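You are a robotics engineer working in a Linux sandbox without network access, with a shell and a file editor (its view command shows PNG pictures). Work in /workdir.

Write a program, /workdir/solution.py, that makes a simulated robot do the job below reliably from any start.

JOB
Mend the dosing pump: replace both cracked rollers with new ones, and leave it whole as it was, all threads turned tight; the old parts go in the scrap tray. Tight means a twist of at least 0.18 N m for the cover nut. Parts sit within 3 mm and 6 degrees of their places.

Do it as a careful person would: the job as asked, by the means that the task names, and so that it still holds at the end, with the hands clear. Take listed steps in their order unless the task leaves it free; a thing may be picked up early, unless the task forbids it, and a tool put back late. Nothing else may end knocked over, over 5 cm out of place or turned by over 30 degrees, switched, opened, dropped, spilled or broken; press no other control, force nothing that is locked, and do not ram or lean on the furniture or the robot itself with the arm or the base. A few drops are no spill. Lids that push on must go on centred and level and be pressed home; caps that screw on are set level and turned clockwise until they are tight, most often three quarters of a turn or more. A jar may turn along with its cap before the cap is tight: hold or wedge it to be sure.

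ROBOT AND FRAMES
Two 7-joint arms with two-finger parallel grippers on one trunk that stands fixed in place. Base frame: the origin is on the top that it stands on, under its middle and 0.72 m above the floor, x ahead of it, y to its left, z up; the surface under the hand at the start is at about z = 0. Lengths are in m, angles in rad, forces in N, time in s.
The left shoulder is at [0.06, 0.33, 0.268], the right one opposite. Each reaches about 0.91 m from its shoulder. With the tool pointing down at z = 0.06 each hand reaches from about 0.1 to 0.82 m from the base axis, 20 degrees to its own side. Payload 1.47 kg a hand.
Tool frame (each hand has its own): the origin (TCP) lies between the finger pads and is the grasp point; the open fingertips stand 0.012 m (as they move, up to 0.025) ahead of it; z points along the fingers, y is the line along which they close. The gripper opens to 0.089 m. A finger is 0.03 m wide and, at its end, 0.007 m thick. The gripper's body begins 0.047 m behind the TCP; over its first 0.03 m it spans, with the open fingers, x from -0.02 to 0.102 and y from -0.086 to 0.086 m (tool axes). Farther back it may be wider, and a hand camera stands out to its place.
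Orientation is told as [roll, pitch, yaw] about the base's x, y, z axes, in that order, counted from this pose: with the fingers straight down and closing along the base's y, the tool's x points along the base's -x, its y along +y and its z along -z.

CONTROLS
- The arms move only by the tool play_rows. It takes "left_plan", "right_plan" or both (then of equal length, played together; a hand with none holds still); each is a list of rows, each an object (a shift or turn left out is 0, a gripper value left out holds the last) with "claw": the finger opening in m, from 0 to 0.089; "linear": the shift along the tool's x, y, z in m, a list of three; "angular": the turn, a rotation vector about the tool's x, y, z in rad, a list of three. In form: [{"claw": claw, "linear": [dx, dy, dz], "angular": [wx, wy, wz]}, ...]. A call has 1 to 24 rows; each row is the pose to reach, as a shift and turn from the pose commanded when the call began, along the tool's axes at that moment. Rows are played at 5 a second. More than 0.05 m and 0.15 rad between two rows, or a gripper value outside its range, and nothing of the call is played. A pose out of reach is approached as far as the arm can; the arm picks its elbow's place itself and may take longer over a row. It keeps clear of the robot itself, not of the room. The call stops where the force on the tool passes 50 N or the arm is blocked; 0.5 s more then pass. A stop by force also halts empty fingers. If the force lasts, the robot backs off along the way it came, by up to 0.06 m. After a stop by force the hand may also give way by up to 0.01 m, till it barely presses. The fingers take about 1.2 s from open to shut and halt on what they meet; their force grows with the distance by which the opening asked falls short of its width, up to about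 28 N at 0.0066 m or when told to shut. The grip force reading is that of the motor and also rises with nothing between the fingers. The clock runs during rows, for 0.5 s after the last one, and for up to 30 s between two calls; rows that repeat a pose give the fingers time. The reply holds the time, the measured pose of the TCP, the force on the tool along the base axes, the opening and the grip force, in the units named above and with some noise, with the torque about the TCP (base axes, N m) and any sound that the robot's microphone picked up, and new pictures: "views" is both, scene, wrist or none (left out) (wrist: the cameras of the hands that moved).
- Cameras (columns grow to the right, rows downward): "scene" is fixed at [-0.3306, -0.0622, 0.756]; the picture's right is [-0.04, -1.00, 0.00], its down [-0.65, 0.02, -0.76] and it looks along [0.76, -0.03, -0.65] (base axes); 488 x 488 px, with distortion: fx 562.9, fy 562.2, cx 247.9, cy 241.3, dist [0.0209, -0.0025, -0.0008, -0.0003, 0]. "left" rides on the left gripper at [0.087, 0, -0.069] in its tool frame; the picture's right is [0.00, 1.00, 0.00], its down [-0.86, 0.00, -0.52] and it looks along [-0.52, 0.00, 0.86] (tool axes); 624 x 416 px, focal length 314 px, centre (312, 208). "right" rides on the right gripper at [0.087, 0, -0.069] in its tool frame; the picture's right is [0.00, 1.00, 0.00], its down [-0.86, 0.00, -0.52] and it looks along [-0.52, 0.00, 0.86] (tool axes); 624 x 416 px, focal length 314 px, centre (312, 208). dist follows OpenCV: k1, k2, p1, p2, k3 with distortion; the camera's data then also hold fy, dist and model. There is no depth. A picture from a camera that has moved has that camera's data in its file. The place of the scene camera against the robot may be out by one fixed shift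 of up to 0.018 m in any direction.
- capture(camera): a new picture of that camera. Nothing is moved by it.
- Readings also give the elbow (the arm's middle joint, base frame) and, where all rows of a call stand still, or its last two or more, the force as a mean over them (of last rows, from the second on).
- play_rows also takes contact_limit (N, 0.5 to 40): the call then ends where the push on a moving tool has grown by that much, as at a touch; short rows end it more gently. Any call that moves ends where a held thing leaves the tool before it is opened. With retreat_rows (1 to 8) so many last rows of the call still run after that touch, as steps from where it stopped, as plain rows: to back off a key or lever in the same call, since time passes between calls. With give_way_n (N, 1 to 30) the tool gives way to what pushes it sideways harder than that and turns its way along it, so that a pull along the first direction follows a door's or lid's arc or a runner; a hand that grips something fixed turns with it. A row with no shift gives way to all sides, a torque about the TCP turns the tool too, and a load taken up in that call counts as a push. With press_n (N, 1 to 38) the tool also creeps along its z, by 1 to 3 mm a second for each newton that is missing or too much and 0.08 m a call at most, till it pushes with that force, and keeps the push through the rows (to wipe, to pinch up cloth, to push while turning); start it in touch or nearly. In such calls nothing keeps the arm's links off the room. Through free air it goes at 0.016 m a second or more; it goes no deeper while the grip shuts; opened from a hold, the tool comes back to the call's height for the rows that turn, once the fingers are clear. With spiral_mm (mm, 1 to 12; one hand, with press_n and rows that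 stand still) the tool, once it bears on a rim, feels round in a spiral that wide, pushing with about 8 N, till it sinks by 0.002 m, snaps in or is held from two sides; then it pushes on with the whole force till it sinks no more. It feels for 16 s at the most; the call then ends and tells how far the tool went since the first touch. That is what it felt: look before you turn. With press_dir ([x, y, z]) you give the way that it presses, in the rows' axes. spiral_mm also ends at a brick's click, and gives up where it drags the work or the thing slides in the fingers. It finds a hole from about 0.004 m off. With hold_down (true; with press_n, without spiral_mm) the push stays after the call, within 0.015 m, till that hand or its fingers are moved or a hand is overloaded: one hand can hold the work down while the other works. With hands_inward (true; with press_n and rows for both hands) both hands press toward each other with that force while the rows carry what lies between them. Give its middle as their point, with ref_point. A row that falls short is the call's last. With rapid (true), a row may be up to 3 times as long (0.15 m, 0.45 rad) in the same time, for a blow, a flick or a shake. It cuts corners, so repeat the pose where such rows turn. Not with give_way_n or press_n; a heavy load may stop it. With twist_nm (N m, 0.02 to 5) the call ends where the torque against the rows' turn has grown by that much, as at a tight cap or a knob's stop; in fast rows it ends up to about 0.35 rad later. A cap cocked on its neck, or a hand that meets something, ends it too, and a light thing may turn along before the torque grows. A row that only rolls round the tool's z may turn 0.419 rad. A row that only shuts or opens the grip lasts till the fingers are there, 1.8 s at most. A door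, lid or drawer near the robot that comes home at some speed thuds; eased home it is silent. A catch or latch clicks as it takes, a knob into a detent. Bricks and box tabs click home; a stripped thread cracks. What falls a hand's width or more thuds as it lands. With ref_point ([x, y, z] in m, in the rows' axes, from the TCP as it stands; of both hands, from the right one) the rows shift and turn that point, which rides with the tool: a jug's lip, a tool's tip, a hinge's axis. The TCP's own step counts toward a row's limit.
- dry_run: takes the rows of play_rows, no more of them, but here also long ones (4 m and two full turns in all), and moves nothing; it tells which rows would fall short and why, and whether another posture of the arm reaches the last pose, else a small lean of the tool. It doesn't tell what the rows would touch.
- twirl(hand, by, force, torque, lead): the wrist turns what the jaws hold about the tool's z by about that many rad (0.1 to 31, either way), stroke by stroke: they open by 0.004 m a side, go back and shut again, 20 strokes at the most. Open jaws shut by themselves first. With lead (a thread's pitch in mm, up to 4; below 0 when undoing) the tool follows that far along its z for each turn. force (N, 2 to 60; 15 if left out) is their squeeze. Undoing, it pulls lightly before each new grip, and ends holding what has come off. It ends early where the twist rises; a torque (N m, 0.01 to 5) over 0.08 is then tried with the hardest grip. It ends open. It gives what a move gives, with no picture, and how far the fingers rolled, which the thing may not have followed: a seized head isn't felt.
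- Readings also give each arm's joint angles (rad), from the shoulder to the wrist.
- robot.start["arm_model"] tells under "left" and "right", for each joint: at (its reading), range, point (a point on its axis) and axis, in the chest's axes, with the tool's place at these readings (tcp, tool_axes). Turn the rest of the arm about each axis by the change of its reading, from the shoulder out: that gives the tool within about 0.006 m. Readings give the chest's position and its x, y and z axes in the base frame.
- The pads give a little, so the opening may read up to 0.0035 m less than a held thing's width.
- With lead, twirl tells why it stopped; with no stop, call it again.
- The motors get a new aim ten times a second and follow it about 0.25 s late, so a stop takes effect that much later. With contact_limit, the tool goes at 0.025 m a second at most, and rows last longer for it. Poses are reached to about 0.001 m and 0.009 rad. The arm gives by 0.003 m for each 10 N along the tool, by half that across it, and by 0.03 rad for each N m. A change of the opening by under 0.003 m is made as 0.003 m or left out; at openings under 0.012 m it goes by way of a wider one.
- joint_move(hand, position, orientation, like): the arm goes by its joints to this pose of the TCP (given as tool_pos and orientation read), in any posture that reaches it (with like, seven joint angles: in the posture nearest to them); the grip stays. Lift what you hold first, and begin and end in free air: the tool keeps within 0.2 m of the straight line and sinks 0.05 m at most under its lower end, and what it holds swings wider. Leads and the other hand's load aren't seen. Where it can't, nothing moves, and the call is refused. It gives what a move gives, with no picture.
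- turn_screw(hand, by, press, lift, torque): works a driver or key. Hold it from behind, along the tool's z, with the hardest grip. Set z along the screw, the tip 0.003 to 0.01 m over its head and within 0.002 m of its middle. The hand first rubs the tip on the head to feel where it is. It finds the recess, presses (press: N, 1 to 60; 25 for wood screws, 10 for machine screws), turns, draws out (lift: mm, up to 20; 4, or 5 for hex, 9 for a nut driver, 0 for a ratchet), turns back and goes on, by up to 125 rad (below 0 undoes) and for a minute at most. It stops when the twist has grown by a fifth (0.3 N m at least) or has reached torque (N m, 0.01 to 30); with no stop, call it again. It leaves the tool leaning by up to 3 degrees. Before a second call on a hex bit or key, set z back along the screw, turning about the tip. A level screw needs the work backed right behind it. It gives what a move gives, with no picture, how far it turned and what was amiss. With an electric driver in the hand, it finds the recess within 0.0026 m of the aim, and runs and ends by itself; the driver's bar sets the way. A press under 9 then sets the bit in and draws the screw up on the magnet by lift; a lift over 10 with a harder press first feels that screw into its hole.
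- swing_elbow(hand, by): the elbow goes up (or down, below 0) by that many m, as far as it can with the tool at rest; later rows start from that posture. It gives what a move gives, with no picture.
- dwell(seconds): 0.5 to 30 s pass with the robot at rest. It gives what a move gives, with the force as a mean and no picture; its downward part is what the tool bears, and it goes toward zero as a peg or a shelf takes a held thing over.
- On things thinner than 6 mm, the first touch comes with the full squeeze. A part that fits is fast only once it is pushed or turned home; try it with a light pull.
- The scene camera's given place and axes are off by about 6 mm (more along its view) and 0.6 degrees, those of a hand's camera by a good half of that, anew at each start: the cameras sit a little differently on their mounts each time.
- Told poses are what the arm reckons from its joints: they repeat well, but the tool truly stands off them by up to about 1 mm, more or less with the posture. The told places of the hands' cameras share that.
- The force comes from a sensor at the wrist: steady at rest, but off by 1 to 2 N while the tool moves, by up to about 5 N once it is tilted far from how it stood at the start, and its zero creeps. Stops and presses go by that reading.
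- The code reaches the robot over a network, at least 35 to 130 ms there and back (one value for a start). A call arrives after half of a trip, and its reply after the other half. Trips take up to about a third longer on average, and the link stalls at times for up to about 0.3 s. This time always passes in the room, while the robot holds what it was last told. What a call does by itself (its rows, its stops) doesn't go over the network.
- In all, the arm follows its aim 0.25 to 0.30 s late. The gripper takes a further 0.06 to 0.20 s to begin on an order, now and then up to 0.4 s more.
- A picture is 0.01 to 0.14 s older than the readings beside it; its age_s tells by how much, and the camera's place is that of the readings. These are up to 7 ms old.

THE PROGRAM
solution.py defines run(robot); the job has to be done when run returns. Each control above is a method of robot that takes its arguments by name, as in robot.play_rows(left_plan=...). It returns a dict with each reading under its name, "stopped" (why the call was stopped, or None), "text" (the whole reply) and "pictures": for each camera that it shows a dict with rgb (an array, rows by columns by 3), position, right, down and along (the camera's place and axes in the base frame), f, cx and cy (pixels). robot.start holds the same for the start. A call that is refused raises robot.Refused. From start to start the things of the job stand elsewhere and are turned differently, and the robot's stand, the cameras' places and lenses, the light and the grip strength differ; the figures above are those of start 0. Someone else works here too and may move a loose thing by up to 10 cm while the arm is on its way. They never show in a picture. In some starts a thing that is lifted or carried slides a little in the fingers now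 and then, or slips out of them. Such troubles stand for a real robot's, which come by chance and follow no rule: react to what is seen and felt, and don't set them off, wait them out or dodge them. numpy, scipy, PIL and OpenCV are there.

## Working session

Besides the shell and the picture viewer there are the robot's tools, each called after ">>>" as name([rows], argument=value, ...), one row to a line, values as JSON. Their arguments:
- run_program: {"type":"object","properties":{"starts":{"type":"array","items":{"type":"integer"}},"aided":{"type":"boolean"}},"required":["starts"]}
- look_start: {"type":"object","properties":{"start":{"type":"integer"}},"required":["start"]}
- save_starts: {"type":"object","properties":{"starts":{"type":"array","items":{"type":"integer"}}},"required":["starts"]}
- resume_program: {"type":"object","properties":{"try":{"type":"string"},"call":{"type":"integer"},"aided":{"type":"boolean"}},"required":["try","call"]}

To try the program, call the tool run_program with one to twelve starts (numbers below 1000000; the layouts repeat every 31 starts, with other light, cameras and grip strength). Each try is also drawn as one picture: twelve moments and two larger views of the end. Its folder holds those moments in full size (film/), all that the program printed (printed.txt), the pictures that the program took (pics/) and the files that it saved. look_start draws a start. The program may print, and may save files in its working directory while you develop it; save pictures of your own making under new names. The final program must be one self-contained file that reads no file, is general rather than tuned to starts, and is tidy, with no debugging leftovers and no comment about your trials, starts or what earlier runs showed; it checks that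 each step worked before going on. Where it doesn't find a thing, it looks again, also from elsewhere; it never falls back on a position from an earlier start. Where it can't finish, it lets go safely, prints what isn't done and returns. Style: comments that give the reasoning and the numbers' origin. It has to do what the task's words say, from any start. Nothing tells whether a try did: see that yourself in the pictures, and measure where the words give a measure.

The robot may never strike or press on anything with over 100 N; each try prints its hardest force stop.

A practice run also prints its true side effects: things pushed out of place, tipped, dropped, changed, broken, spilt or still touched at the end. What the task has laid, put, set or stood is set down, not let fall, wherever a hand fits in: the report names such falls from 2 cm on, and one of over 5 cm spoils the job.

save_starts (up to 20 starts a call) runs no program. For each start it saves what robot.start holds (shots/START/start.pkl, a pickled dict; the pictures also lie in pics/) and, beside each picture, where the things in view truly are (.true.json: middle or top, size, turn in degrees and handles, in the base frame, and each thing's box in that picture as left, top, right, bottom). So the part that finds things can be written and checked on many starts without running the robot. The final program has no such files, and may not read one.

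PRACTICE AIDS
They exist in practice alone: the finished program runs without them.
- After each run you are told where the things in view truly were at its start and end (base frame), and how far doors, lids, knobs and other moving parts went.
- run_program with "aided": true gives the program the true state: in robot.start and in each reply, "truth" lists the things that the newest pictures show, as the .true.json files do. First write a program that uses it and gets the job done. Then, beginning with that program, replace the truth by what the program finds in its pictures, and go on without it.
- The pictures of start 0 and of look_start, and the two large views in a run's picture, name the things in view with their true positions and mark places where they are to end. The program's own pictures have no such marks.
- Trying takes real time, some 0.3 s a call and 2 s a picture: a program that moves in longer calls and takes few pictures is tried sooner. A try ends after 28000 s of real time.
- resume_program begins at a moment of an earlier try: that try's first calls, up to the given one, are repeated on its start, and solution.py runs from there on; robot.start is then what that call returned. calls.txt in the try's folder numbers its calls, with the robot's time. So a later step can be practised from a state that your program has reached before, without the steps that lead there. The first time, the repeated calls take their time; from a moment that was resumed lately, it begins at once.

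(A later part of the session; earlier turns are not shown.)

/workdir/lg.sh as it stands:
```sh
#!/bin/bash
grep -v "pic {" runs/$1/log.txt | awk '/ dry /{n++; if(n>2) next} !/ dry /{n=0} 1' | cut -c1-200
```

>>> run_program(starts=[365,375,378,381,382,383,384,385,386,387,393,403], aided=true)

```text
start 365: the program ran to its end; ended at 697 s after 400 calls; force stops 0; side effects: none; picture: runs/055_start365/film.png
truly, at the start (base frame, m): pump tube middle [0.26, -0.15, 0.063], turned -90.0 degrees; roller middle [0.146, 0.014, 0.012], turned -93.0 degrees; roller middle [0.092, -0.183, 0.012], turned 39.0 degrees; rotor bar middle [0.272, -0.15, 0.082], turned -90.0 degrees; pump cover middle [0.262, -0.15, 0.088], turned -90.0 degrees; rotor cap middle [0.272, -0.15, 0.094], turned -90.0 degrees; cover nut middle [0.262, -0.088, 0.118], turned -90.0 degrees; cover nut middle [0.262, -0.212, 0.118], turned -90.0 degrees; cracked roller middle [0.272, -0.129, 0.065], turned -90.0 degrees; scrap top [0.255, 0.24, 0.007], turned -90.0 degrees; scrap screen middle [0.348, -0.442, 0.017], turned 1.0 degrees; scrap screen middle [0.35, -0.603, 0.017], turned -1.0 degrees; leaflet middle [0.59, 0.048, 0.133], turned -91.0 degrees
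truly, at the end (base frame, m): pump tube middle [0.26, -0.15, 0.063], turned -90.0 degrees; roller middle [0.272, -0.171, 0.065], turned -164.0 degrees; roller middle [0.272, -0.129, 0.065], turned 9.0 degrees; rotor bar middle [0.272, -0.15, 0.082], turned -90.0 degrees; pump cover middle [0.262, -0.15, 0.088], turned -90.0 degrees; rotor cap middle [0.272, -0.15, 0.094], turned 128.0 degrees; cover nut middle [0.262, -0.088, 0.118], turned -83.0 degrees; cover nut middle [0.262, -0.212, 0.118], turned -12.0 degrees; cracked roller middle [0.277, 0.241, 0.019], turned -30.0 degrees; cracked roller middle [0.278, 0.211, 0.019], turned -90.0 degrees; scrap top [0.255, 0.24, 0.007], turned -90.0 degrees; scrap screen middle [0.348, -0.442, 0.017], turned 1.0 degrees; scrap screen middle [0.35, -0.603, 0.017], turned -1.0 degrees; rinse arm middle [0.257, -0.565, 0.014], turned -90.0 degrees; wash arm middle [0.193, -0.56, 0.016], turned -90.0 degrees
The pump is mended.
calls 400 dry 44 robot 697 s wall 475 s elbow (0.4449, 'left', 74)

start 375: the program ran to its end; ended at 810 s after 463 calls; force stops 0; side effects: none; picture: runs/055_start375/film.png
truly, at the start (base frame, m): pump tube middle [0.361, -0.205, 0.063], turned -45.0 degrees; roller middle [0.29, -0.052, 0.015], turned -97.0 degrees; roller middle [0.25, -0.173, 0.015], turned -2.0 degrees; rotor bar middle [0.369, -0.197, 0.082], turned -45.0 degrees; pump cover middle [0.362, -0.204, 0.088], turned -45.0 degrees; rotor cap middle [0.369, -0.197, 0.094], turned -45.0 degrees; cover nut middle [0.318, -0.16, 0.118], turned -45.0 degrees; cover nut middle [0.406, -0.247, 0.118], turned -45.0 degrees; cracked roller middle [0.355, -0.182, 0.065], turned -45.0 degrees; cracked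 roller middle [0.384, -0.211, 0.065], turned -45.0 degrees; scrap top [0.192, -0.004, 0.007], turned -35.0 degrees; scrap screen middle [0.629, -0.349, 0.017], turned 46.0 degrees; leaflet middle [0.461, 0.093, 0.133], turned -43.0 degrees; rinse arm middle [0.652, -0.501, 0.014], turned -45.0 degrees; wash arm middle [0.603, -0.542, 0.016], turned -45.0 degrees; scrap tray middle [0.192, -0.004, 0.018], turned -35.0 degrees
truly, at the end (base frame, m): pump tube middle [0.361, -0.205, 0.063], turned -45.0 degrees; roller middle [0.384, -0.211, 0.065], turned -92.0 degrees; roller middle [0.355, -0.182, 0.065], turned 13.0 degrees; rotor bar middle [0.369, -0.197, 0.082], turned -45.0 degrees; pump cover middle [0.362, -0.204, 0.088], turned -45.0 degrees; rotor cap middle [0.369, -0.197, 0.094], turned 125.0 degrees; cover nut middle [0.318, -0.16, 0.118], turned 59.0 degrees; cover nut middle [0.406, -0.247, 0.118], turned 33.0 degrees; cracked roller middle [0.193, -0.005, 0.019], turned -60.0 degrees; cracked roller middle [0.217, -0.023, 0.019], turned -30.0 degrees; scrap top [0.192, -0.004, 0.007], turned -36.0 degrees; leaflet middle [0.461, 0.093, 0.133], turned -43.0 degrees; scrap screen middle [0.629, -0.349, 0.017], turned 46.0 degrees; scrap tray middle [0.192, -0.004, 0.018], turned -36.0 degrees
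The pump is mended.
calls 463 dry 50 robot 810 s wall 568 s elbow (0.407, 'left', 257)

start 378: the program ran to its end; ended at 770 s after 453 calls; force stops 0; side effects: none; picture: runs/055_start378/film.png
truly, at the start (base frame, m): pump tube middle [0.361, -0.205, 0.063], turned -45.0 degrees; roller middle [0.151, -0.277, 0.012], turned -162.0 degrees; roller middle [0.184, -0.182, 0.012], turned 174.0 degrees; rotor bar middle [0.369, -0.197, 0.082], turned -45.0 degrees; pump cover middle [0.362, -0.204, 0.088], turned -45.0 degrees; rotor cap middle [0.369, -0.197, 0.094], turned -45.0 degrees; cover nut middle [0.318, -0.16, 0.118], turned -45.0 degrees; cover nut middle [0.406, -0.247, 0.118], turned -45.0 degrees; cracked roller middle [0.355, -0.182, 0.065], turned -45.0 degrees; cracked roller middle [0.384, -0.211, 0.065], turned -45.0 degrees; scrap top [0.256, -0.001, 0.007], turned 21.0 degrees; leaflet middle [0.499, 0.115, 0.133], turned -36.0 degrees; scrap screen middle [0.629, -0.349, 0.017], turned 46.0 degrees; scrap tray middle [0.256, -0.001, 0.018], turned 21.0 degrees; rinse arm middle [0.652, -0.501, 0.014], turned -45.0 degrees; wash arm middle [0.603, -0.542, 0.016], turned -45.0 degrees
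truly, at the end (base frame, m): pump tube middle [0.361, -0.205, 0.063], turned -45.0 degrees; roller middle [0.355, -0.182, 0.065], turned 174.0 degrees; roller middle [0.383, -0.211, 0.065], turned 149.0 degrees; rotor bar middle [0.37, -0.197, 0.082], turned -45.0 degrees; pump cover middle [0.362, -0.203, 0.088], turned -46.0 degrees; rotor cap middle [0.369, -0.197, 0.094], turned -36.0 degrees; cover nut middle [0.318, -0.16, 0.118], turned 147.0 degrees; cover nut middle [0.406, -0.247, 0.118], turned 137.0 degrees; cracked roller middle [0.257, -0.003, 0.019], turned -60.0 degrees; cracked roller middle [0.241, 0.038, 0.019], turned -60.0 degrees; scrap top [0.256, -0.001, 0.007], turned 21.0 degrees; scrap tray middle [0.256, -0.001, 0.018], turned 21.0 degrees; scrap screen middle [0.629, -0.349, 0.017], turned 46.0 degrees; leaflet middle [0.499, 0.115, 0.133], turned -36.0 degrees
The pump is mended.
calls 453 dry 49 robot 770 s wall 549 s elbow (0.4189, 'left', 85)

start 381: the program ran to its end; ended at 794 s after 421 calls; force stops 0; side effects: none; picture: runs/055_start381/film.png
truly, at the start (base frame, m): pump tube middle [0.361, -0.276, 0.063], turned -45.0 degrees; roller middle [0.29, -0.094, 0.015], turned -43.0 degrees; roller middle [0.36, -0.106, 0.015], turned 179.0 degrees; rotor bar middle [0.369, -0.267, 0.082], turned -45.0 degrees; pump cover middle [0.362, -0.274, 0.088], turned -45.0 degrees; rotor cap middle [0.369, -0.267, 0.094], turned -45.0 degrees; cover nut middle [0.318, -0.231, 0.118], turned -45.0 degrees; cover nut middle [0.406, -0.318, 0.118], turned -45.0 degrees; cracked roller middle [0.355, -0.253, 0.065], turned -45.0 degrees; cracked roller middle [0.384, -0.282, 0.065], turned -45.0 degrees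; scrap top [0.087, -0.098, 0.007], turned 141.0 degrees; leaflet middle [0.511, -0.031, 0.133], turned -51.0 degrees; wash arm middle [0.603, -0.613, 0.016], turned -45.0 degrees; scrap screen middle [0.629, -0.42, 0.017], turned 46.0 degrees; rinse arm middle [0.652, -0.571, 0.014], turned -45.0 degrees; scrap screen middle [0.744, -0.533, 0.017], turned 44.0 degrees
truly, at the end (base frame, m): pump tube middle [0.361, -0.276, 0.063], turned -45.0 degrees; roller middle [0.355, -0.253, 0.065], turned -127.0 degrees; rotor bar middle [0.369, -0.267, 0.082], turned -45.0 degrees; pump cover middle [0.361, -0.274, 0.088], turned -45.0 degrees; rotor cap middle [0.369, -0.267, 0.094], turned -54.0 degrees; cover nut middle [0.318, -0.231, 0.118], turned -43.0 degrees; cover nut middle [0.406, -0.318, 0.118], turned -154.0 degrees; cracked roller middle [0.086, -0.095, 0.019], turned 90.0 degrees; cracked roller middle [0.123, -0.098, 0.019], turned -30.0 degrees; scrap top [0.087, -0.098, 0.007], turned 141.0 degrees; leaflet middle [0.511, -0.031, 0.133], turned -51.0 degrees; scrap screen middle [0.629, -0.42, 0.017], turned 46.0 degrees
The pump is mended.
calls 421 dry 48 robot 793 s wall 545 s elbow (0.4478, 'right', 190)

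start 382: the program ran to its end; ended at 740 s after 436 calls; force stops 0; side effects: none; picture: runs/055_start382/film.png
truly, at the start (base frame, m): pump tube middle [0.15, 0.04, 0.063], turned 180.0 degrees; roller middle [0.32, 0.072, 0.015], turned -143.0 degrees; roller middle [0.313, 0.015, 0.015], turned -7.0 degrees; rotor bar middle [0.15, 0.028, 0.082], turned 180.0 degrees; pump cover middle [0.15, 0.038, 0.088], turned 180.0 degrees; rotor cap middle [0.15, 0.028, 0.094], turned 180.0 degrees; cover nut middle [0.212, 0.038, 0.118], turned 180.0 degrees; cover nut middle [0.088, 0.038, 0.118], turned 180.0 degrees; cracked roller middle [0.171, 0.028, 0.065], turned 180.0 degrees; cracked roller middle [0.13, 0.028, 0.065], turned 180.0 degrees; scrap top [0.54, 0.045, 0.007], turned 180.0 degrees; leaflet middle [0.374, -0.265, 0.134], turned 165.0 degrees; scrap tray middle [0.54, 0.045, 0.018], turned 180.0 degrees
truly, at the end (base frame, m): pump tube middle [0.15, 0.04, 0.063], turned 180.0 degrees; roller middle [0.129, 0.028, 0.065], turned -74.0 degrees; roller middle [0.171, 0.028, 0.065], turned 44.0 degrees; rotor bar middle [0.15, 0.028, 0.082], turned -180.0 degrees; pump cover middle [0.15, 0.039, 0.088], turned 180.0 degrees; rotor cap middle [0.15, 0.028, 0.094], turned -109.0 degrees; cover nut middle [0.212, 0.038, 0.118], turned -111.0 degrees; cover nut middle [0.088, 0.038, 0.118], turned -160.0 degrees; cracked roller middle [0.542, 0.045, 0.019], turned -150.0 degrees; cracked roller middle [0.512, 0.044, 0.019], turned 180.0 degrees; scrap top [0.54, 0.045, 0.007], turned 180.0 degrees; leaflet middle [0.374, -0.265, 0.134], turned 165.0 degrees; scrap screen middle [-0.142, -0.048, 0.017], turned -89.0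 degrees
The pump is mended.
calls 436 dry 44 robot 740 s wall 534 s elbow (0.432, 'left', 10)

start 383: the program ran to its end; ended at 730 s after 403 calls; force stops 0; side effects: none; picture: runs/055_start383/film.png
truly, at the start (base frame, m): pump tube middle [0.26, -0.25, 0.063], turned -90.0 degrees; roller middle [0.333, -0.108, 0.015], turned 141.0 degrees; roller middle [0.377, -0.197, 0.015], turned -63.0 degrees; rotor bar middle [0.272, -0.25, 0.082], turned -90.0 degrees; pump cover middle [0.262, -0.25, 0.088], turned -90.0 degrees; rotor cap middle [0.272, -0.25, 0.094], turned -90.0 degrees; cover nut middle [0.262, -0.188, 0.118], turned -90.0 degrees; cover nut middle [0.262, -0.312, 0.118], turned -90.0 degrees; cracked roller middle [0.272, -0.229, 0.065], turned -90.0 degrees; cracked roller middle [0.272, -0.271, 0.065], turned -90.0 degrees; scrap top [0.162, -0.064, 0.007], turned 90.0 degrees; leaflet middle [0.544, -0.031, 0.133], turned -87.0 degrees; scrap screen middle [0.348, -0.542, 0.017], turned 1.0 degrees; scrap screen middle [0.35, -0.703, 0.017], turned -1.0 degrees; wash arm middle [0.193, -0.66, 0.016], turned -90.0 degrees
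truly, at the end (base frame, m): pump tube middle [0.26, -0.25, 0.063], turned -90.0 degrees; roller middle [0.272, -0.27, 0.065], turned -129.0 degrees; roller middle [0.272, -0.23, 0.065], turned -163.0 degrees; rotor bar middle [0.272, -0.25, 0.082], turned -90.0 degrees; pump cover middle [0.262, -0.25, 0.088], turned -90.0 degrees; rotor cap middle [0.272, -0.25, 0.094], turned -89.0 degrees; cover nut middle [0.262, -0.188, 0.118], turned 35.0 degrees; cover nut middle [0.262, -0.312, 0.118], turned -166.0 degrees; cracked roller middle [0.16, -0.065, 0.019], turned -90.0 degrees; cracked roller middle [0.16, -0.095, 0.019], turned -90.0 degrees; scrap top [0.162, -0.064, 0.007], turned 91.0 degrees; scrap tray middle [0.161, -0.064, 0.018], turned 91.0 degrees; scrap screen middle [0.348, -0.542, 0.017], turned 1.0 degrees; scrap screen middle [0.35, -0.703, 0.017], turned -1.0 degrees; rinse arm middle [0.257, -0.665, 0.014], turned -90.0 degrees; leaflet middle [0.544, -0.031, 0.133], turned -87.0 degrees
The pump is mended.
calls 403 dry 44 robot 730 s wall 513 s elbow (0.4049, 'left', 73)

start 384: the program ran to its end; ended at 695 s after 391 calls; force stops 0; side effects: none; picture: runs/055_start384/film.png
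truly, at the start (base frame, m): pump tube middle [0.21, -0.2, 0.063], turned -90.0 degrees; roller middle [0.358, -0.171, 0.015], turned 77.0 degrees; roller middle [0.101, -0.142, 0.012], turned 112.0 degrees; rotor bar middle [0.222, -0.2, 0.082], turned -90.0 degrees; pump cover middle [0.212, -0.2, 0.088], turned -90.0 degrees; rotor cap middle [0.222, -0.2, 0.094], turned -90.0 degrees; cover nut middle [0.212, -0.138, 0.118], turned -90.0 degrees; cover nut middle [0.212, -0.262, 0.118], turned -90.0 degrees; cracked roller middle [0.222, -0.179, 0.065], turned -90.0 degrees; scrap top [0.146, 0.055, 0.007], turned 86.0 degrees; leaflet middle [0.536, -0.01, 0.133], turned -90.0 degrees; scrap screen middle [0.298, -0.492, 0.017], turned 1.0 degrees; scrap screen middle [0.3, -0.653, 0.017], turned -1.0 degrees
truly, at the end (base frame, m): pump tube middle [0.21, -0.2, 0.063], turned -90.0 degrees; roller middle [0.222, -0.22, 0.065], turned 117.0 degrees; roller middle [0.222, -0.179, 0.065], turned -148.0 degrees; rotor bar middle [0.222, -0.2, 0.082], turned -90.0 degrees; pump cover middle [0.213, -0.199, 0.088], turned -90.0 degrees; rotor cap middle [0.222, -0.2, 0.094], turned -110.0 degrees; cover nut middle [0.212, -0.138, 0.118], turned 44.0 degrees; cover nut middle [0.212, -0.262, 0.118], turned 5.0 degrees; cracked roller middle [0.144, 0.055, 0.019], turned -90.0 degrees; cracked roller middle [0.143, 0.025, 0.019], turned -90.0 degrees; scrap top [0.146, 0.055, 0.007], turned 86.0 degrees; scrap screen middle [0.298, -0.492, 0.017], turned 1.0 degrees; scrap screen middle [0.3, -0.653, 0.017], turned -1.0 degrees; scrap tray middle [0.146, 0.055, 0.018], turned 86.0 degrees; rinse arm middle [0.207, -0.615, 0.014], turned -90.0 degrees
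The pump is mended.
calls 391 dry 44 robot 695 s wall 494 s elbow (0.4559, 'left', 351)

start 385: the program ran to its end; ended at 704 s after 398 calls; force stops 0; side effects: none; picture: runs/055_start385/film.png
truly, at the start (base frame, m): pump tube middle [0.26, -0.15, 0.063], turned -90.0 degrees; roller middle [0.366, -0.216, 0.015], turned -20.0 degrees; roller middle [0.226, 0.122, 0.015], turned -76.0 degrees; rotor bar middle [0.272, -0.15, 0.082], turned -90.0 degrees; pump cover middle [0.262, -0.15, 0.088], turned -90.0 degrees; rotor cap middle [0.272, -0.15, 0.094], turned -90.0 degrees; cover nut middle [0.262, -0.088, 0.118], turned -90.0 degrees; cover nut middle [0.262, -0.212, 0.118], turned -90.0 degrees; cracked roller middle [0.272, -0.129, 0.065], turned -90.0 degrees; cracked roller middle [0.272, -0.171, 0.065], turned -90.0 degrees; scrap top [0.255, 0.24, 0.007], turned -90.0 degrees; leaflet middle [0.581, 0.041, 0.133], turned -84.0 degrees; scrap screen middle [0.348, -0.442, 0.017], turned 1.0 degrees; scrap tray middle [0.255, 0.24, 0.018], turned -90.0 degrees; rinse arm middle [0.257, -0.565, 0.014], turned -90.0 degrees; scrap screen middle [0.35, -0.603, 0.017], turned -1.0 degrees
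truly, at the end (base frame, m): pump tube middle [0.26, -0.15, 0.063], turned -90.0 degrees; roller middle [0.272, -0.17, 0.065], turned -108.0 degrees; roller middle [0.272, -0.13, 0.065], turned -127.0 degrees; rotor bar middle [0.272, -0.15, 0.082], turned -90.0 degrees; pump cover middle [0.262, -0.15, 0.088], turned -90.0 degrees; rotor cap middle [0.272, -0.15, 0.094], turned 179.0 degrees; cover nut middle [0.262, -0.088, 0.118], turned -91.0 degrees; cover nut middle [0.262, -0.212, 0.118], turned -1.0 degrees; cracked roller middle [0.275, 0.241, 0.019], turned -29.0 degrees; scrap screen middle [0.348, -0.442, 0.017], turned 1.0 degrees; scrap screen middle [0.35, -0.603, 0.017], turned -1.0 degrees; rinse arm middle [0.257, -0.565, 0.014], turned -90.0 degrees; wash arm middle [0.193, -0.56, 0.016], turned -90.0 degrees
The pump is mended.
calls 398 dry 44 robot 704 s wall 483 s elbow (0.4458, 'left', 202)

start 386: the program ran to its end; ended at 746 s after 421 calls; force stops 0; side effects: none; picture: runs/055_start386/film.png
truly, at the start (base frame, m): pump tube middle [0.21, -0.2, 0.063], turned -90.0 degrees; roller middle [0.169, -0.309, 0.015], turned -89.0 degrees; roller middle [0.153, -0.013, 0.015], turned -16.0 degrees; rotor bar middle [0.222, -0.2, 0.082], turned -90.0 degrees; pump cover middle [0.212, -0.2, 0.088], turned -90.0 degrees; rotor cap middle [0.222, -0.2, 0.094], turned -90.0 degrees; cover nut middle [0.212, -0.138, 0.118], turned -90.0 degrees; cover nut middle [0.212, -0.262, 0.118], turned -90.0 degrees; cracked roller middle [0.222, -0.179, 0.065], turned -90.0 degrees; cracked roller middle [0.222, -0.221, 0.065], turned -90.0 degrees; scrap top [0.176, 0.137, 0.007], turned -14.0 degrees; leaflet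 middle [0.527, -0.065, 0.133], turned -81.0 degrees; scrap screen middle [0.298, -0.492, 0.017], turned 1.0 degrees; scrap screen middle [0.3, -0.653, 0.017], turned -1.0 degrees; rinse arm middle [0.207, -0.615, 0.014], turned -90.0 degrees; wash arm middle [0.143, -0.61, 0.016], turned -90.0 degrees
truly, at the end (base frame, m): pump tube middle [0.21, -0.2, 0.063], turned -90.0 degrees; roller middle [0.222, -0.221, 0.065], turned -97.0 degrees; roller middle [0.222, -0.18, 0.065], turned -37.0 degrees; rotor bar middle [0.222, -0.2, 0.082], turned -90.0 degrees; pump cover middle [0.212, -0.2, 0.088], turned -90.0 degrees; rotor cap middle [0.222, -0.2, 0.094], turned -109.0 degrees; cover nut middle [0.212, -0.138, 0.118], turned 32.0 degrees; cover nut middle [0.212, -0.262, 0.118], turned 76.0 degrees; cracked roller middle [0.172, 0.114, 0.019], turned -60.0 degrees; cracked roller middle [0.183, 0.157, 0.019], turned -89.0 degrees; scrap top [0.176, 0.137, 0.007], turned -14.0 degrees; scrap screen middle [0.298, -0.492, 0.017], turned 1.0 degrees; scrap screen middle [0.3, -0.653, 0.017], turned -1.0 degrees; leaflet middle [0.527, -0.065, 0.133], turned -81.0 degrees; rinse arm middle [0.207, -0.615, 0.014], turned -90.0 degrees
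The pump is mended.
calls 421 dry 55 robot 746 s wall 583 s elbow (0.3211, 'left', 212)

start 387: the program ran to its end; ended at 732 s after 407 calls; force stops 0; side effects: none; picture: runs/055_start387/film.png
truly, at the start (base frame, m): pump tube middle [0.21, -0.2, 0.063], turned -90.0 degrees; roller middle [0.168, -0.025, 0.015], turned 166.0 degrees; roller middle [0.044, -0.169, 0.012], turned -150.0 degrees; rotor bar middle [0.222, -0.2, 0.082], turned -90.0 degrees; pump cover middle [0.212, -0.2, 0.088], turned -90.0 degrees; rotor cap middle [0.222, -0.2, 0.094], turned -90.0 degrees; cover nut middle [0.212, -0.138, 0.118], turned -90.0 degrees; cover nut middle [0.212, -0.262, 0.118], turned -90.0 degrees; cracked roller middle [0.222, -0.179, 0.065], turned -90.0 degrees; scrap top [0.153, 0.138, 0.007], turned 85.0 degrees; leaflet middle [0.549, -0.106, 0.133], turned -95.0 degrees; scrap screen middle [0.298, -0.492, 0.017], turned 1.0 degrees; scrap screen middle [0.3, -0.653, 0.017], turned -1.0 degrees
truly, at the end (base frame, m): pump tube middle [0.21, -0.2, 0.063], turned -90.0 degrees; roller middle [0.222, -0.18, 0.065], turned 76.0 degrees; roller middle [0.222, -0.22, 0.065], turned 161.0 degrees; rotor bar middle [0.222, -0.2, 0.082], turned -90.0 degrees; pump cover middle [0.212, -0.2, 0.088], turned -90.0 degrees; rotor cap middle [0.222, -0.2, 0.094], turned -90.0 degrees; cover nut middle [0.212, -0.138, 0.118], turned 52.0 degrees; cover nut middle [0.212, -0.262, 0.118], turned 126.0 degrees; cracked roller middle [0.177, 0.135, 0.019], turned -60.0 degrees; cracked roller middle [0.128, 0.11, 0.019], turned -90.0 degrees; scrap top [0.153, 0.138, 0.007], turned 85.0 degrees; scrap screen middle [0.298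, -0.492, 0.017], turned 1.0 degrees; scrap screen middle [0.3, -0.653, 0.017], turned -1.0 degrees; leaflet middle [0.549, -0.106, 0.133], turned -95.0 degrees; rinse arm middle [0.207, -0.615, 0.014], turned -90.0 degrees
The pump is mended.
calls 407 dry 46 robot 732 s wall 521 s elbow (0.4301, 'left', 74)

start 393: the program ran to its end; ended at 1082 s after 659 calls; force stops 0; side effects: none; picture: runs/055_start393/film.png
truly, at the start (base frame, m): pump tube middle [0.16, -0.15, 0.063], turned -90.0 degrees; roller middle [0.19, 0.07, 0.015], turned -36.0 degrees; rotor bar middle [0.172, -0.15, 0.082], turned -90.0 degrees; pump cover middle [0.162, -0.15, 0.088], turned -90.0 degrees; rotor cap middle [0.172, -0.15, 0.094], turned -90.0 degrees; cover nut middle [0.162, -0.088, 0.118], turned -90.0 degrees; cover nut middle [0.162, -0.212, 0.118], turned -90.0 degrees; cracked roller middle [0.172, -0.171, 0.065], turned -90.0 degrees; scrap top [0.142, 0.184, 0.007], turned 72.0 degrees; leaflet middle [0.495, -0.02, 0.133], turned -100.0 degrees; scrap screen middle [0.25, -0.603, 0.017], turned -1.0 degrees
truly, at the end (base frame, m): pump tube middle [0.16, -0.15, 0.063], turned -90.0 degrees; roller middle [0.172, -0.17, 0.065], turned -120.0 degrees; roller middle [0.172, -0.13, 0.065], turned -55.0 degrees; rotor bar middle [0.172, -0.15, 0.082], turned -90.0 degrees; pump cover middle [0.162, -0.151, 0.088], turned -90.0 degrees; rotor cap middle [0.172, -0.15, 0.094], turned -100.0 degrees; cover nut middle [0.162, -0.088, 0.118], turned -110.0 degrees; cover nut middle [0.162, -0.212, 0.118], turned -166.0 degrees; cracked roller middle [0.097, 0.174, 0.019], turned -114.0 degrees; cracked roller middle [0.184, 0.171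, 0.019], turned 0.0 degrees; scrap top [0.142, 0.184, 0.007], turned 72.0 degrees; scrap screen middle [0.248, -0.442, 0.017], turned 1.0 degrees; scrap screen middle [0.25, -0.603, 0.017], turned -1.0 degrees; leaflet middle [0.495, -0.02, 0.133], turned -100.0 degrees
Trying again: the fingers cannot get at the new roller
Trying again: the new roller slipped out of the fingers
Trying again: the cover slipped out of the fingers
The pump is mended.
calls 659 dry 177 robot 1082 s wall 981 s elbow (0.4349, 'left', 142)

start 403: the program ran to its end; ended at 873 s after 514 calls; force stops 0; side effects: none; picture: runs/055_start403/film.png
truly, at the start (base frame, m): pump tube middle [0.361, -0.205, 0.063], turned -45.0 degrees; roller middle [0.182, -0.208, 0.012], turned -163.0 degrees; roller middle [0.219, -0.136, 0.015], turned -68.0 degrees; rotor bar middle [0.369, -0.197, 0.082], turned -45.0 degrees; pump cover middle [0.362, -0.204, 0.088], turned -45.0 degrees; rotor cap middle [0.369, -0.197, 0.094], turned -45.0 degrees; cover nut middle [0.318, -0.16, 0.118], turned -45.0 degrees; cover nut middle [0.406, -0.248, 0.118], turned -45.0 degrees; cracked roller middle [0.355, -0.182, 0.065], turned -45.0 degrees; cracked roller middle [0.384, -0.211, 0.065], turned -45.0 degrees; scrap top [0.245, -0.001, 0.007], turned 23.0 degrees; leaflet middle [0.49, 0.145, 0.133], turned -53.0 degrees; scrap tray middle [0.245, -0.001, 0.018], turned 23.0 degrees
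truly, at the end (base frame, m): pump tube middle [0.361, -0.205, 0.063], turned -45.0 degrees; roller middle [0.384, -0.211, 0.065], turned -170.0 degrees; roller middle [0.355, -0.182, 0.065], turned -54.0 degrees; rotor bar middle [0.369, -0.196, 0.082], turned -45.0 degrees; pump cover middle [0.362, -0.203, 0.088], turned -45.0 degrees; rotor cap middle [0.369, -0.197, 0.094], turned -80.0 degrees; cover nut middle [0.318, -0.16, 0.118], turned 62.0 degrees; cover nut middle [0.406, -0.248, 0.118], turned 51.0 degrees; cracked roller middle [0.247, 0.0, 0.019], turned -30.0 degrees; cracked roller middle [0.219, -0.012, 0.019], turned -150.0 degrees; scrap top [0.245, -0.001, 0.007], turned 23.0 degrees; scrap screen middle [0.629, -0.349, 0.017], turned 46.0 degrees; scrap tray middle [0.245, -0.001, 0.018], turned 23.0 degrees; leaflet middle [0.491, 0.146, 0.133], turned -53.0 degrees
Trying again: the rotor cap slipped out of the fingers
The pump is mended.
calls 514 dry 59 robot 873 s wall 600 s elbow (0.413, 'left', 283)
```

```bash
cd /workdir; ./lg.sh 055_start365 | grep -n "recognise\|review\|make_room" | cut -c1-150; echo; ./lg.sh 055_start393 | sed -n '/pick_up new roller/,/put_in rotor bar/p' | grep -v "ranked\|swing_elbow {" | cut -c1-190 | head -90
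```

```text
108:[180 357s]   recognise -> (True, [92.4, -183.2, 24.0], 'err [0.4, -0.2, -0.0] tilt 0 dyaw 51')
123:[198 383s]   recognise -> (True, [146.3, 13.7, 24.0], 'err [0.3, -0.3, -0.0] tilt 0 dyaw 3')
136:[215 406s]   recognise -> (True, [390.3, 164.3, 13.0], 'err [0.3, -0.7, 0.0] tilt 0 dyaw 0')
149:[233 431s]   recognise -> (True, [140.2, -150.1, 13.0], 'err [0.2, -0.1, 0.0] tilt 0 dyaw 0')
163:[250 451s]   recognise -> (True, [270.4, 55.2, 77.0], 'err [0.4, 0.2, 0.0] tilt 0 dyaw -0')
176:[267 479s]   recognise -> (True, [390.5, -45.2, 21.0], 'err [0.5, -0.2, -1.0] tilt 0 dyaw -67')
206:[332 590s]   recognise -> (True, [394.9, -150.3, 21.0], 'err [-0.1, -0.3, -1.0] tilt 0 dyaw 62')

[209 378s] pick_up new roller
[213 387s]   approach -> ([190.0, 71.0, 40.0], 110, 0.0, 0.0, 'room', [16.0, 40.0, 40.0], 'q', [1.9, -0.5, -0.8, 2.8, -0.5, 0.7, 0.3])
[214 387s]   recognise -> (True, [190.1, 71.6, 27.0], 'err [0.1, 1.6, -0.0] tilt 0 dyaw -54')
[216 390s]   lower -> (0.0, 'F', [0.6, -0.4, 0.1])
[217 390s]   seen shows [-0.1, -0.0, 0.0] 0.9 err [0.1, 1.6, -0.0] tilt 0 dyaw -54
[218 392s]   close_on -> ([-0.2, 0.0, 12.2], 'err [0.1, 1.6, -0.0] tilt 0 dyaw -54', 0.018)
[219 393s] put_in new roller
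[220 394s]    swing_elbow [1.773, -0.333, -0.763, 2.864, -0.438, 0.564, 0.192]
[222 398s]   approach -> ([172.0, -129.0, 89.0], 90, 0.0, 0.0, 'room', [-6.0, 40.0, 40.0], 'q', [2.0, 0.2, -0.6, 2.2, 0.1, 0.8, -0.3])
[223 398s]   seen check_grip [0.3, 0.2, 0.0] 1.0 err [0.5, 1.1, -0.1] tilt 1 dyaw -35
[224 399s]    play_rows {'contact_limit': 4} stopped in row 4 (left hand): the force on the tool changed by as much as w [] p [172.0, -129.1, 119.6] F [0.6, -0.2, 0.0] w 0.018
[225 401s]   lower -> (1.8, 'F', [-0.1, 1.3, 3.7])
[228 403s]   seen shows [0.3, -0.5, 0.0] 0.76 err [0.1, 1.3, 0.0] tilt 0 dyaw -35
[228 403s] pick_up new roller
[228 403s]  FAIL pick_up there is no room for the left hand
[228 403s] make_room new roller
[228 403s]  FAIL make_room nothing loose is in the way of the new roller
[228 403s] prise_out new roller
[231 415s]   approach -> ([230.0, -253.0, 300.0], 0, 0.45, 0.0, 'room', [40.0, 40.0, 40.0], 'q', [1.4, 0.7, -0.5, 0.9, 0.7, 1.8, -2.1])
[232 415s]   recognise -> (True, [76.6, -253.7, 27.0], 'err [0.6, 0.3, 0.0] tilt 0 dyaw 13')
[232 415s]   tight_grips -> ((0.018), (0.026), 0, '')
[232 415s]  FAIL prise_out no grip on the new roller has room
[232 415s] fetch new roller
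[236 451s]    swing_elbow [1.281, -0.309, -0.239, 2.14, -0.075, 1.302, 0.07]
[236 451s] park
[237 455s]   park -> ('left', [327.9, 598.8, 431.7], [0.677, -0.661, -0.906, 1.696, -0.524, 1.852, 0.586])
[238 459s]    joint_move [-0.75, -0.272, -0.028, 1.74, -0.009, 1.679, 0.009]
[238 459s] gather new roller
[238 459s]  FAIL gather no grip on the new roller has room
[238 459s] make_room new roller
[238 459s]  FAIL make_room nothing loose is in the way of the new roller
[238 459s] prise_out new roller
[238 459s]   tight_grips -> ((0.018), (0.026), 0, '')
[238 459s]  FAIL prise_out no grip on the new roller has room
[243 497s]    swing_elbow [0.464, -0.337, 0.463, 2.136, 0.155, 1.314, -0.141]
[243 497s] park
[245 506s]    joint_move [2.119, 0.279, -2.95, 1.74, 0.049, 1.677, -0.051]
[245 506s]   park -> ('right', [328.9, -598.1, 430.1], [2.119, 0.279, -2.95, 1.74, 0.049, 1.677, -0.051])
[246 508s]    swing_elbow [-0.616, -0.278, -0.134, 1.738, -0.035, 1.677, 0.103]
[246 508s]  FAIL fetch the fingers cannot get at the new roller
Trying again: the fingers cannot get at the new roller
[246 508s] gather new roller
[246 508s]  FAIL gather no grip on the new roller has room
[246 508s] make_room new roller
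[246 508s]  FAIL make_room nothing loose is in the way of the new roller
[246 508s] prise_out new roller
[246 508s]   tight_grips -> ((0.018), (0.023), 15, [1.2, 0.9, 0.6, 0.6, 0.4])
[248 539s]   dry 17 : row 11, 12, 13, 14, 15 (row 11: the arm would meet the robot's body; short by 0.043 m and 0.017 rad; another posture of the arm reaches the last pose)
[252 551s]   approach -> ([86.0, -238.0, 41.0], -121, (-0.33), (-0.0), 'room', [1.0, 40.0, 1.0], 'q', [1.0, 0.4, 0.5, 2.1, 0.1, 0.4, 2.4])
[253 553s]    play_rows {'contact_limit': 8} stopped in row 8 (left hand): the force on the tool changed by as much as w [] p [88.1, -234.5, 53.3] F [-1.9, -7.1, -5.0] w 0.0228
[254 554s]   lower -> (2.0, 'F', [0.4, -1.4, 2.5])
[255 555s]   close_on -> ([-11.2, 0.1, 22.1], 'err [0.6, 0.3, 0.0] tilt 0 dyaw 13', 0.0176)
[257 559s] lay_aside new roller
[257 559s]   free_spots -> [([290.0, -150.0], 0), ([290.0, -115.0], 0), ([290.0, -185.0], 0)]
[258 559s]   dry 15 : row 3, 4 (row 3: the arm would meet the other arm; short by 0.034 m and 0.0 rad; another posture of the arm reaches the last pose)
[259 559s]   dry 18 : row 3, 4 (row 3: the arm would meet the other arm; short by 0.034 m and 0.0 rad; another posture of the arm reaches the last pose)
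[363 588s]    play_rows {} stopped in row 20 (left hand): the held thing left the tool; the commanded pose is now the measured one ['heard: thud'] p [262.0, -8.5, 300.2] F [0.3, -0.3, 0.0] w
[364 589s]    swing_elbow [0.77, -0.281, 0.229, 2.112, 0.068, 1.323, 0.066]
[364 589s]  FAIL lay_aside the new roller slipped out of the fingers
Trying again: the new roller slipped out of the fingers
[364 589s] search new roller
[367 595s]   approach -> ([352.0, -9.0, 300.0], 0, 0.45, 0.0, 'room', [40.0, 40.0, 40.0], 'q', [0.9, 0.2, -0.2, 1.6, 0.3, 1.7, -2.5])
[368 595s]   suspects -> [([350.0, -138.0, 13.0], (1.43)), ([174.0, -55.0, 23.0], (1.2)), ([154.0, -194.0, 82.0], (1.03)), ([338.0, -167.0, 13.0], (0.98))]
[370 606s]   approach -> ([333.0, -138.0, 170.0], 0, 0, 0.0, 'room', [40.0, 40.0, 40.0], 'q', [1.1, 0.3, -0.1, 1.8, 0.0, 1.0, -2.1])
[373 610s]   approach -> ([347.0, -155.0, 170.0], 80, 0, 0.0, 'room', [40.0, 33.0, 40.0], 'q', [1.3, 0.4, -0.3, 1.7, 0.1, 1.0, -0.8])
[378 618s]   approach -> ([341.0, -146.0, 106.0], -140, 0, 0.0, 'room', [40.0, 16.0, 40.0], 'q', [1.5, 0.5, -0.6, 1.9, 0.3, 0.9, 1.5])
[379 618s]   examine -> (3, [351.0, -137.0, 9.0], 'tilt', 89, 'merit', (1.52), 'err [0.7, 1.6, -11.8] tilt 90 dyaw -76')
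[379 618s]   search -> ('astray', [350.7, -137.4, 9.2])
[379 618s] gather new roller
[384 632s]   approach -> ([348.0, -136.0, 29.0], -36, (-0.16), (0.0), 'room', [28.0, -19.0, 40.0], 'q', [1.1, 0.4, -0.1, 2.1, -0.1, 0.5, -2.7])
[385 635s]   lower -> (0.4, 'F', [0.6, 0.2, -0.4])
[386 636s]   close_on -> ([11.3, 0.0, 17.2], 'err [-9.1, 8.6, -11.6] tilt 90 dyaw -76', 0.0176)
[388 640s] lay_aside new roller
[388 640s]   free_spots -> [([290.0, -150.0], 0), ([290.0, -115.0], 0), ([290.0, -185.0], 0)]
[391 651s]   approach -> ([232.0, 50.0, 26.0], 40, 1.0, 0.0, 'room', [24.0, 36.0, 40.0], 'q', [0.7, 0.3, -0.2, 2.5, 1.0, 1.2, -2.8])
[392 652s]    play_rows {'contact_limit': 3} stopped in row 5 (left hand): the force on the tool changed by as much as w [] p [241.8, 58.9, 29.1] F [-0.6, -0.1, 0.5] w 0.0176
[393 653s]    play_rows {'contact_limit': 5} stopped in row 2 (left hand): the force on the tool changed by as much as w [] p [242.2, 59.1, 29.1] F [0.8, 0.2, 0.6] w 0.0176
[393 653s]   lower -> (21.5, 'F', [0.8, 0.2, 0.6])
[395 656s] search new roller
[398 661s]   approach -> ([316.0, 46.0, 300.0], 0, 0.45, 0.0, 'room', [40.0, 40.0, 40.0], 'q', [0.7, -0.0, -0.1, 1.9, 0.3, 1.7, -2.5])
[399 661s]   suspects -> [([233.0, 53.0, 13.0], (1.62)), ([233.0, 53.0, 13.0], (1.61)), ([174.0, -52.0, 24.0], (1.25)), ([117.0, -116.0, 87.0], (1.13))]
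[402 677s]   approach -> ([244.0, 53.0, 106.0], 0, 0, 0.0, 'room', [40.0, 40.0, 40.0], 'q', [0.9, -0.3, 0.1, 2.7, 0.0, 0.7, -2.2])
[405 680s]   approach -> ([235.0, 65.0, 106.0], 80, 0, 0.0, 'room', [40.0, 40.0, 40.0], 'q', [0.7, -0.3, 0.3, 2.7, 0.2, 0.7, -0.9])
[408 684s]   approach -> ([222.0, 57.0, 106.0], 160, 0, 0.0, 'room', [40.0, 40.0, 40.0], 'q', [0.5, -0.4, 0.6, 2.7, 0.3, 0.7, 0.5])
[409 684s]   examine -> (3, [234.0, 54.0, 15.0], 'tilt', 0, 'merit', (1.45), 'err [-0.5, 1.5, -12.0] tilt 0 dyaw 40')
[409 684s]   search -> ('bench', [233.5, 53.5, 25.5])
[409 684s] pick_up new roller
[413 695s]   approach -> ([234.0, 54.0, 38.0], 120, 0.0, 0.0, 'room', [35.0, 40.0, 40.0], 'q', [0.6, -0.2, 0.5, 2.7, 0.2, 0.6, -0.2])
[414 695s]   recognise -> (True, [234.7, 53.5, 27.0], 'err [0.7, 1.5, -0.0] tilt 0 dyaw 40')
[416 699s]   lower -> (-0.3, 'F', [0.2, -0.5, -0.4])
```

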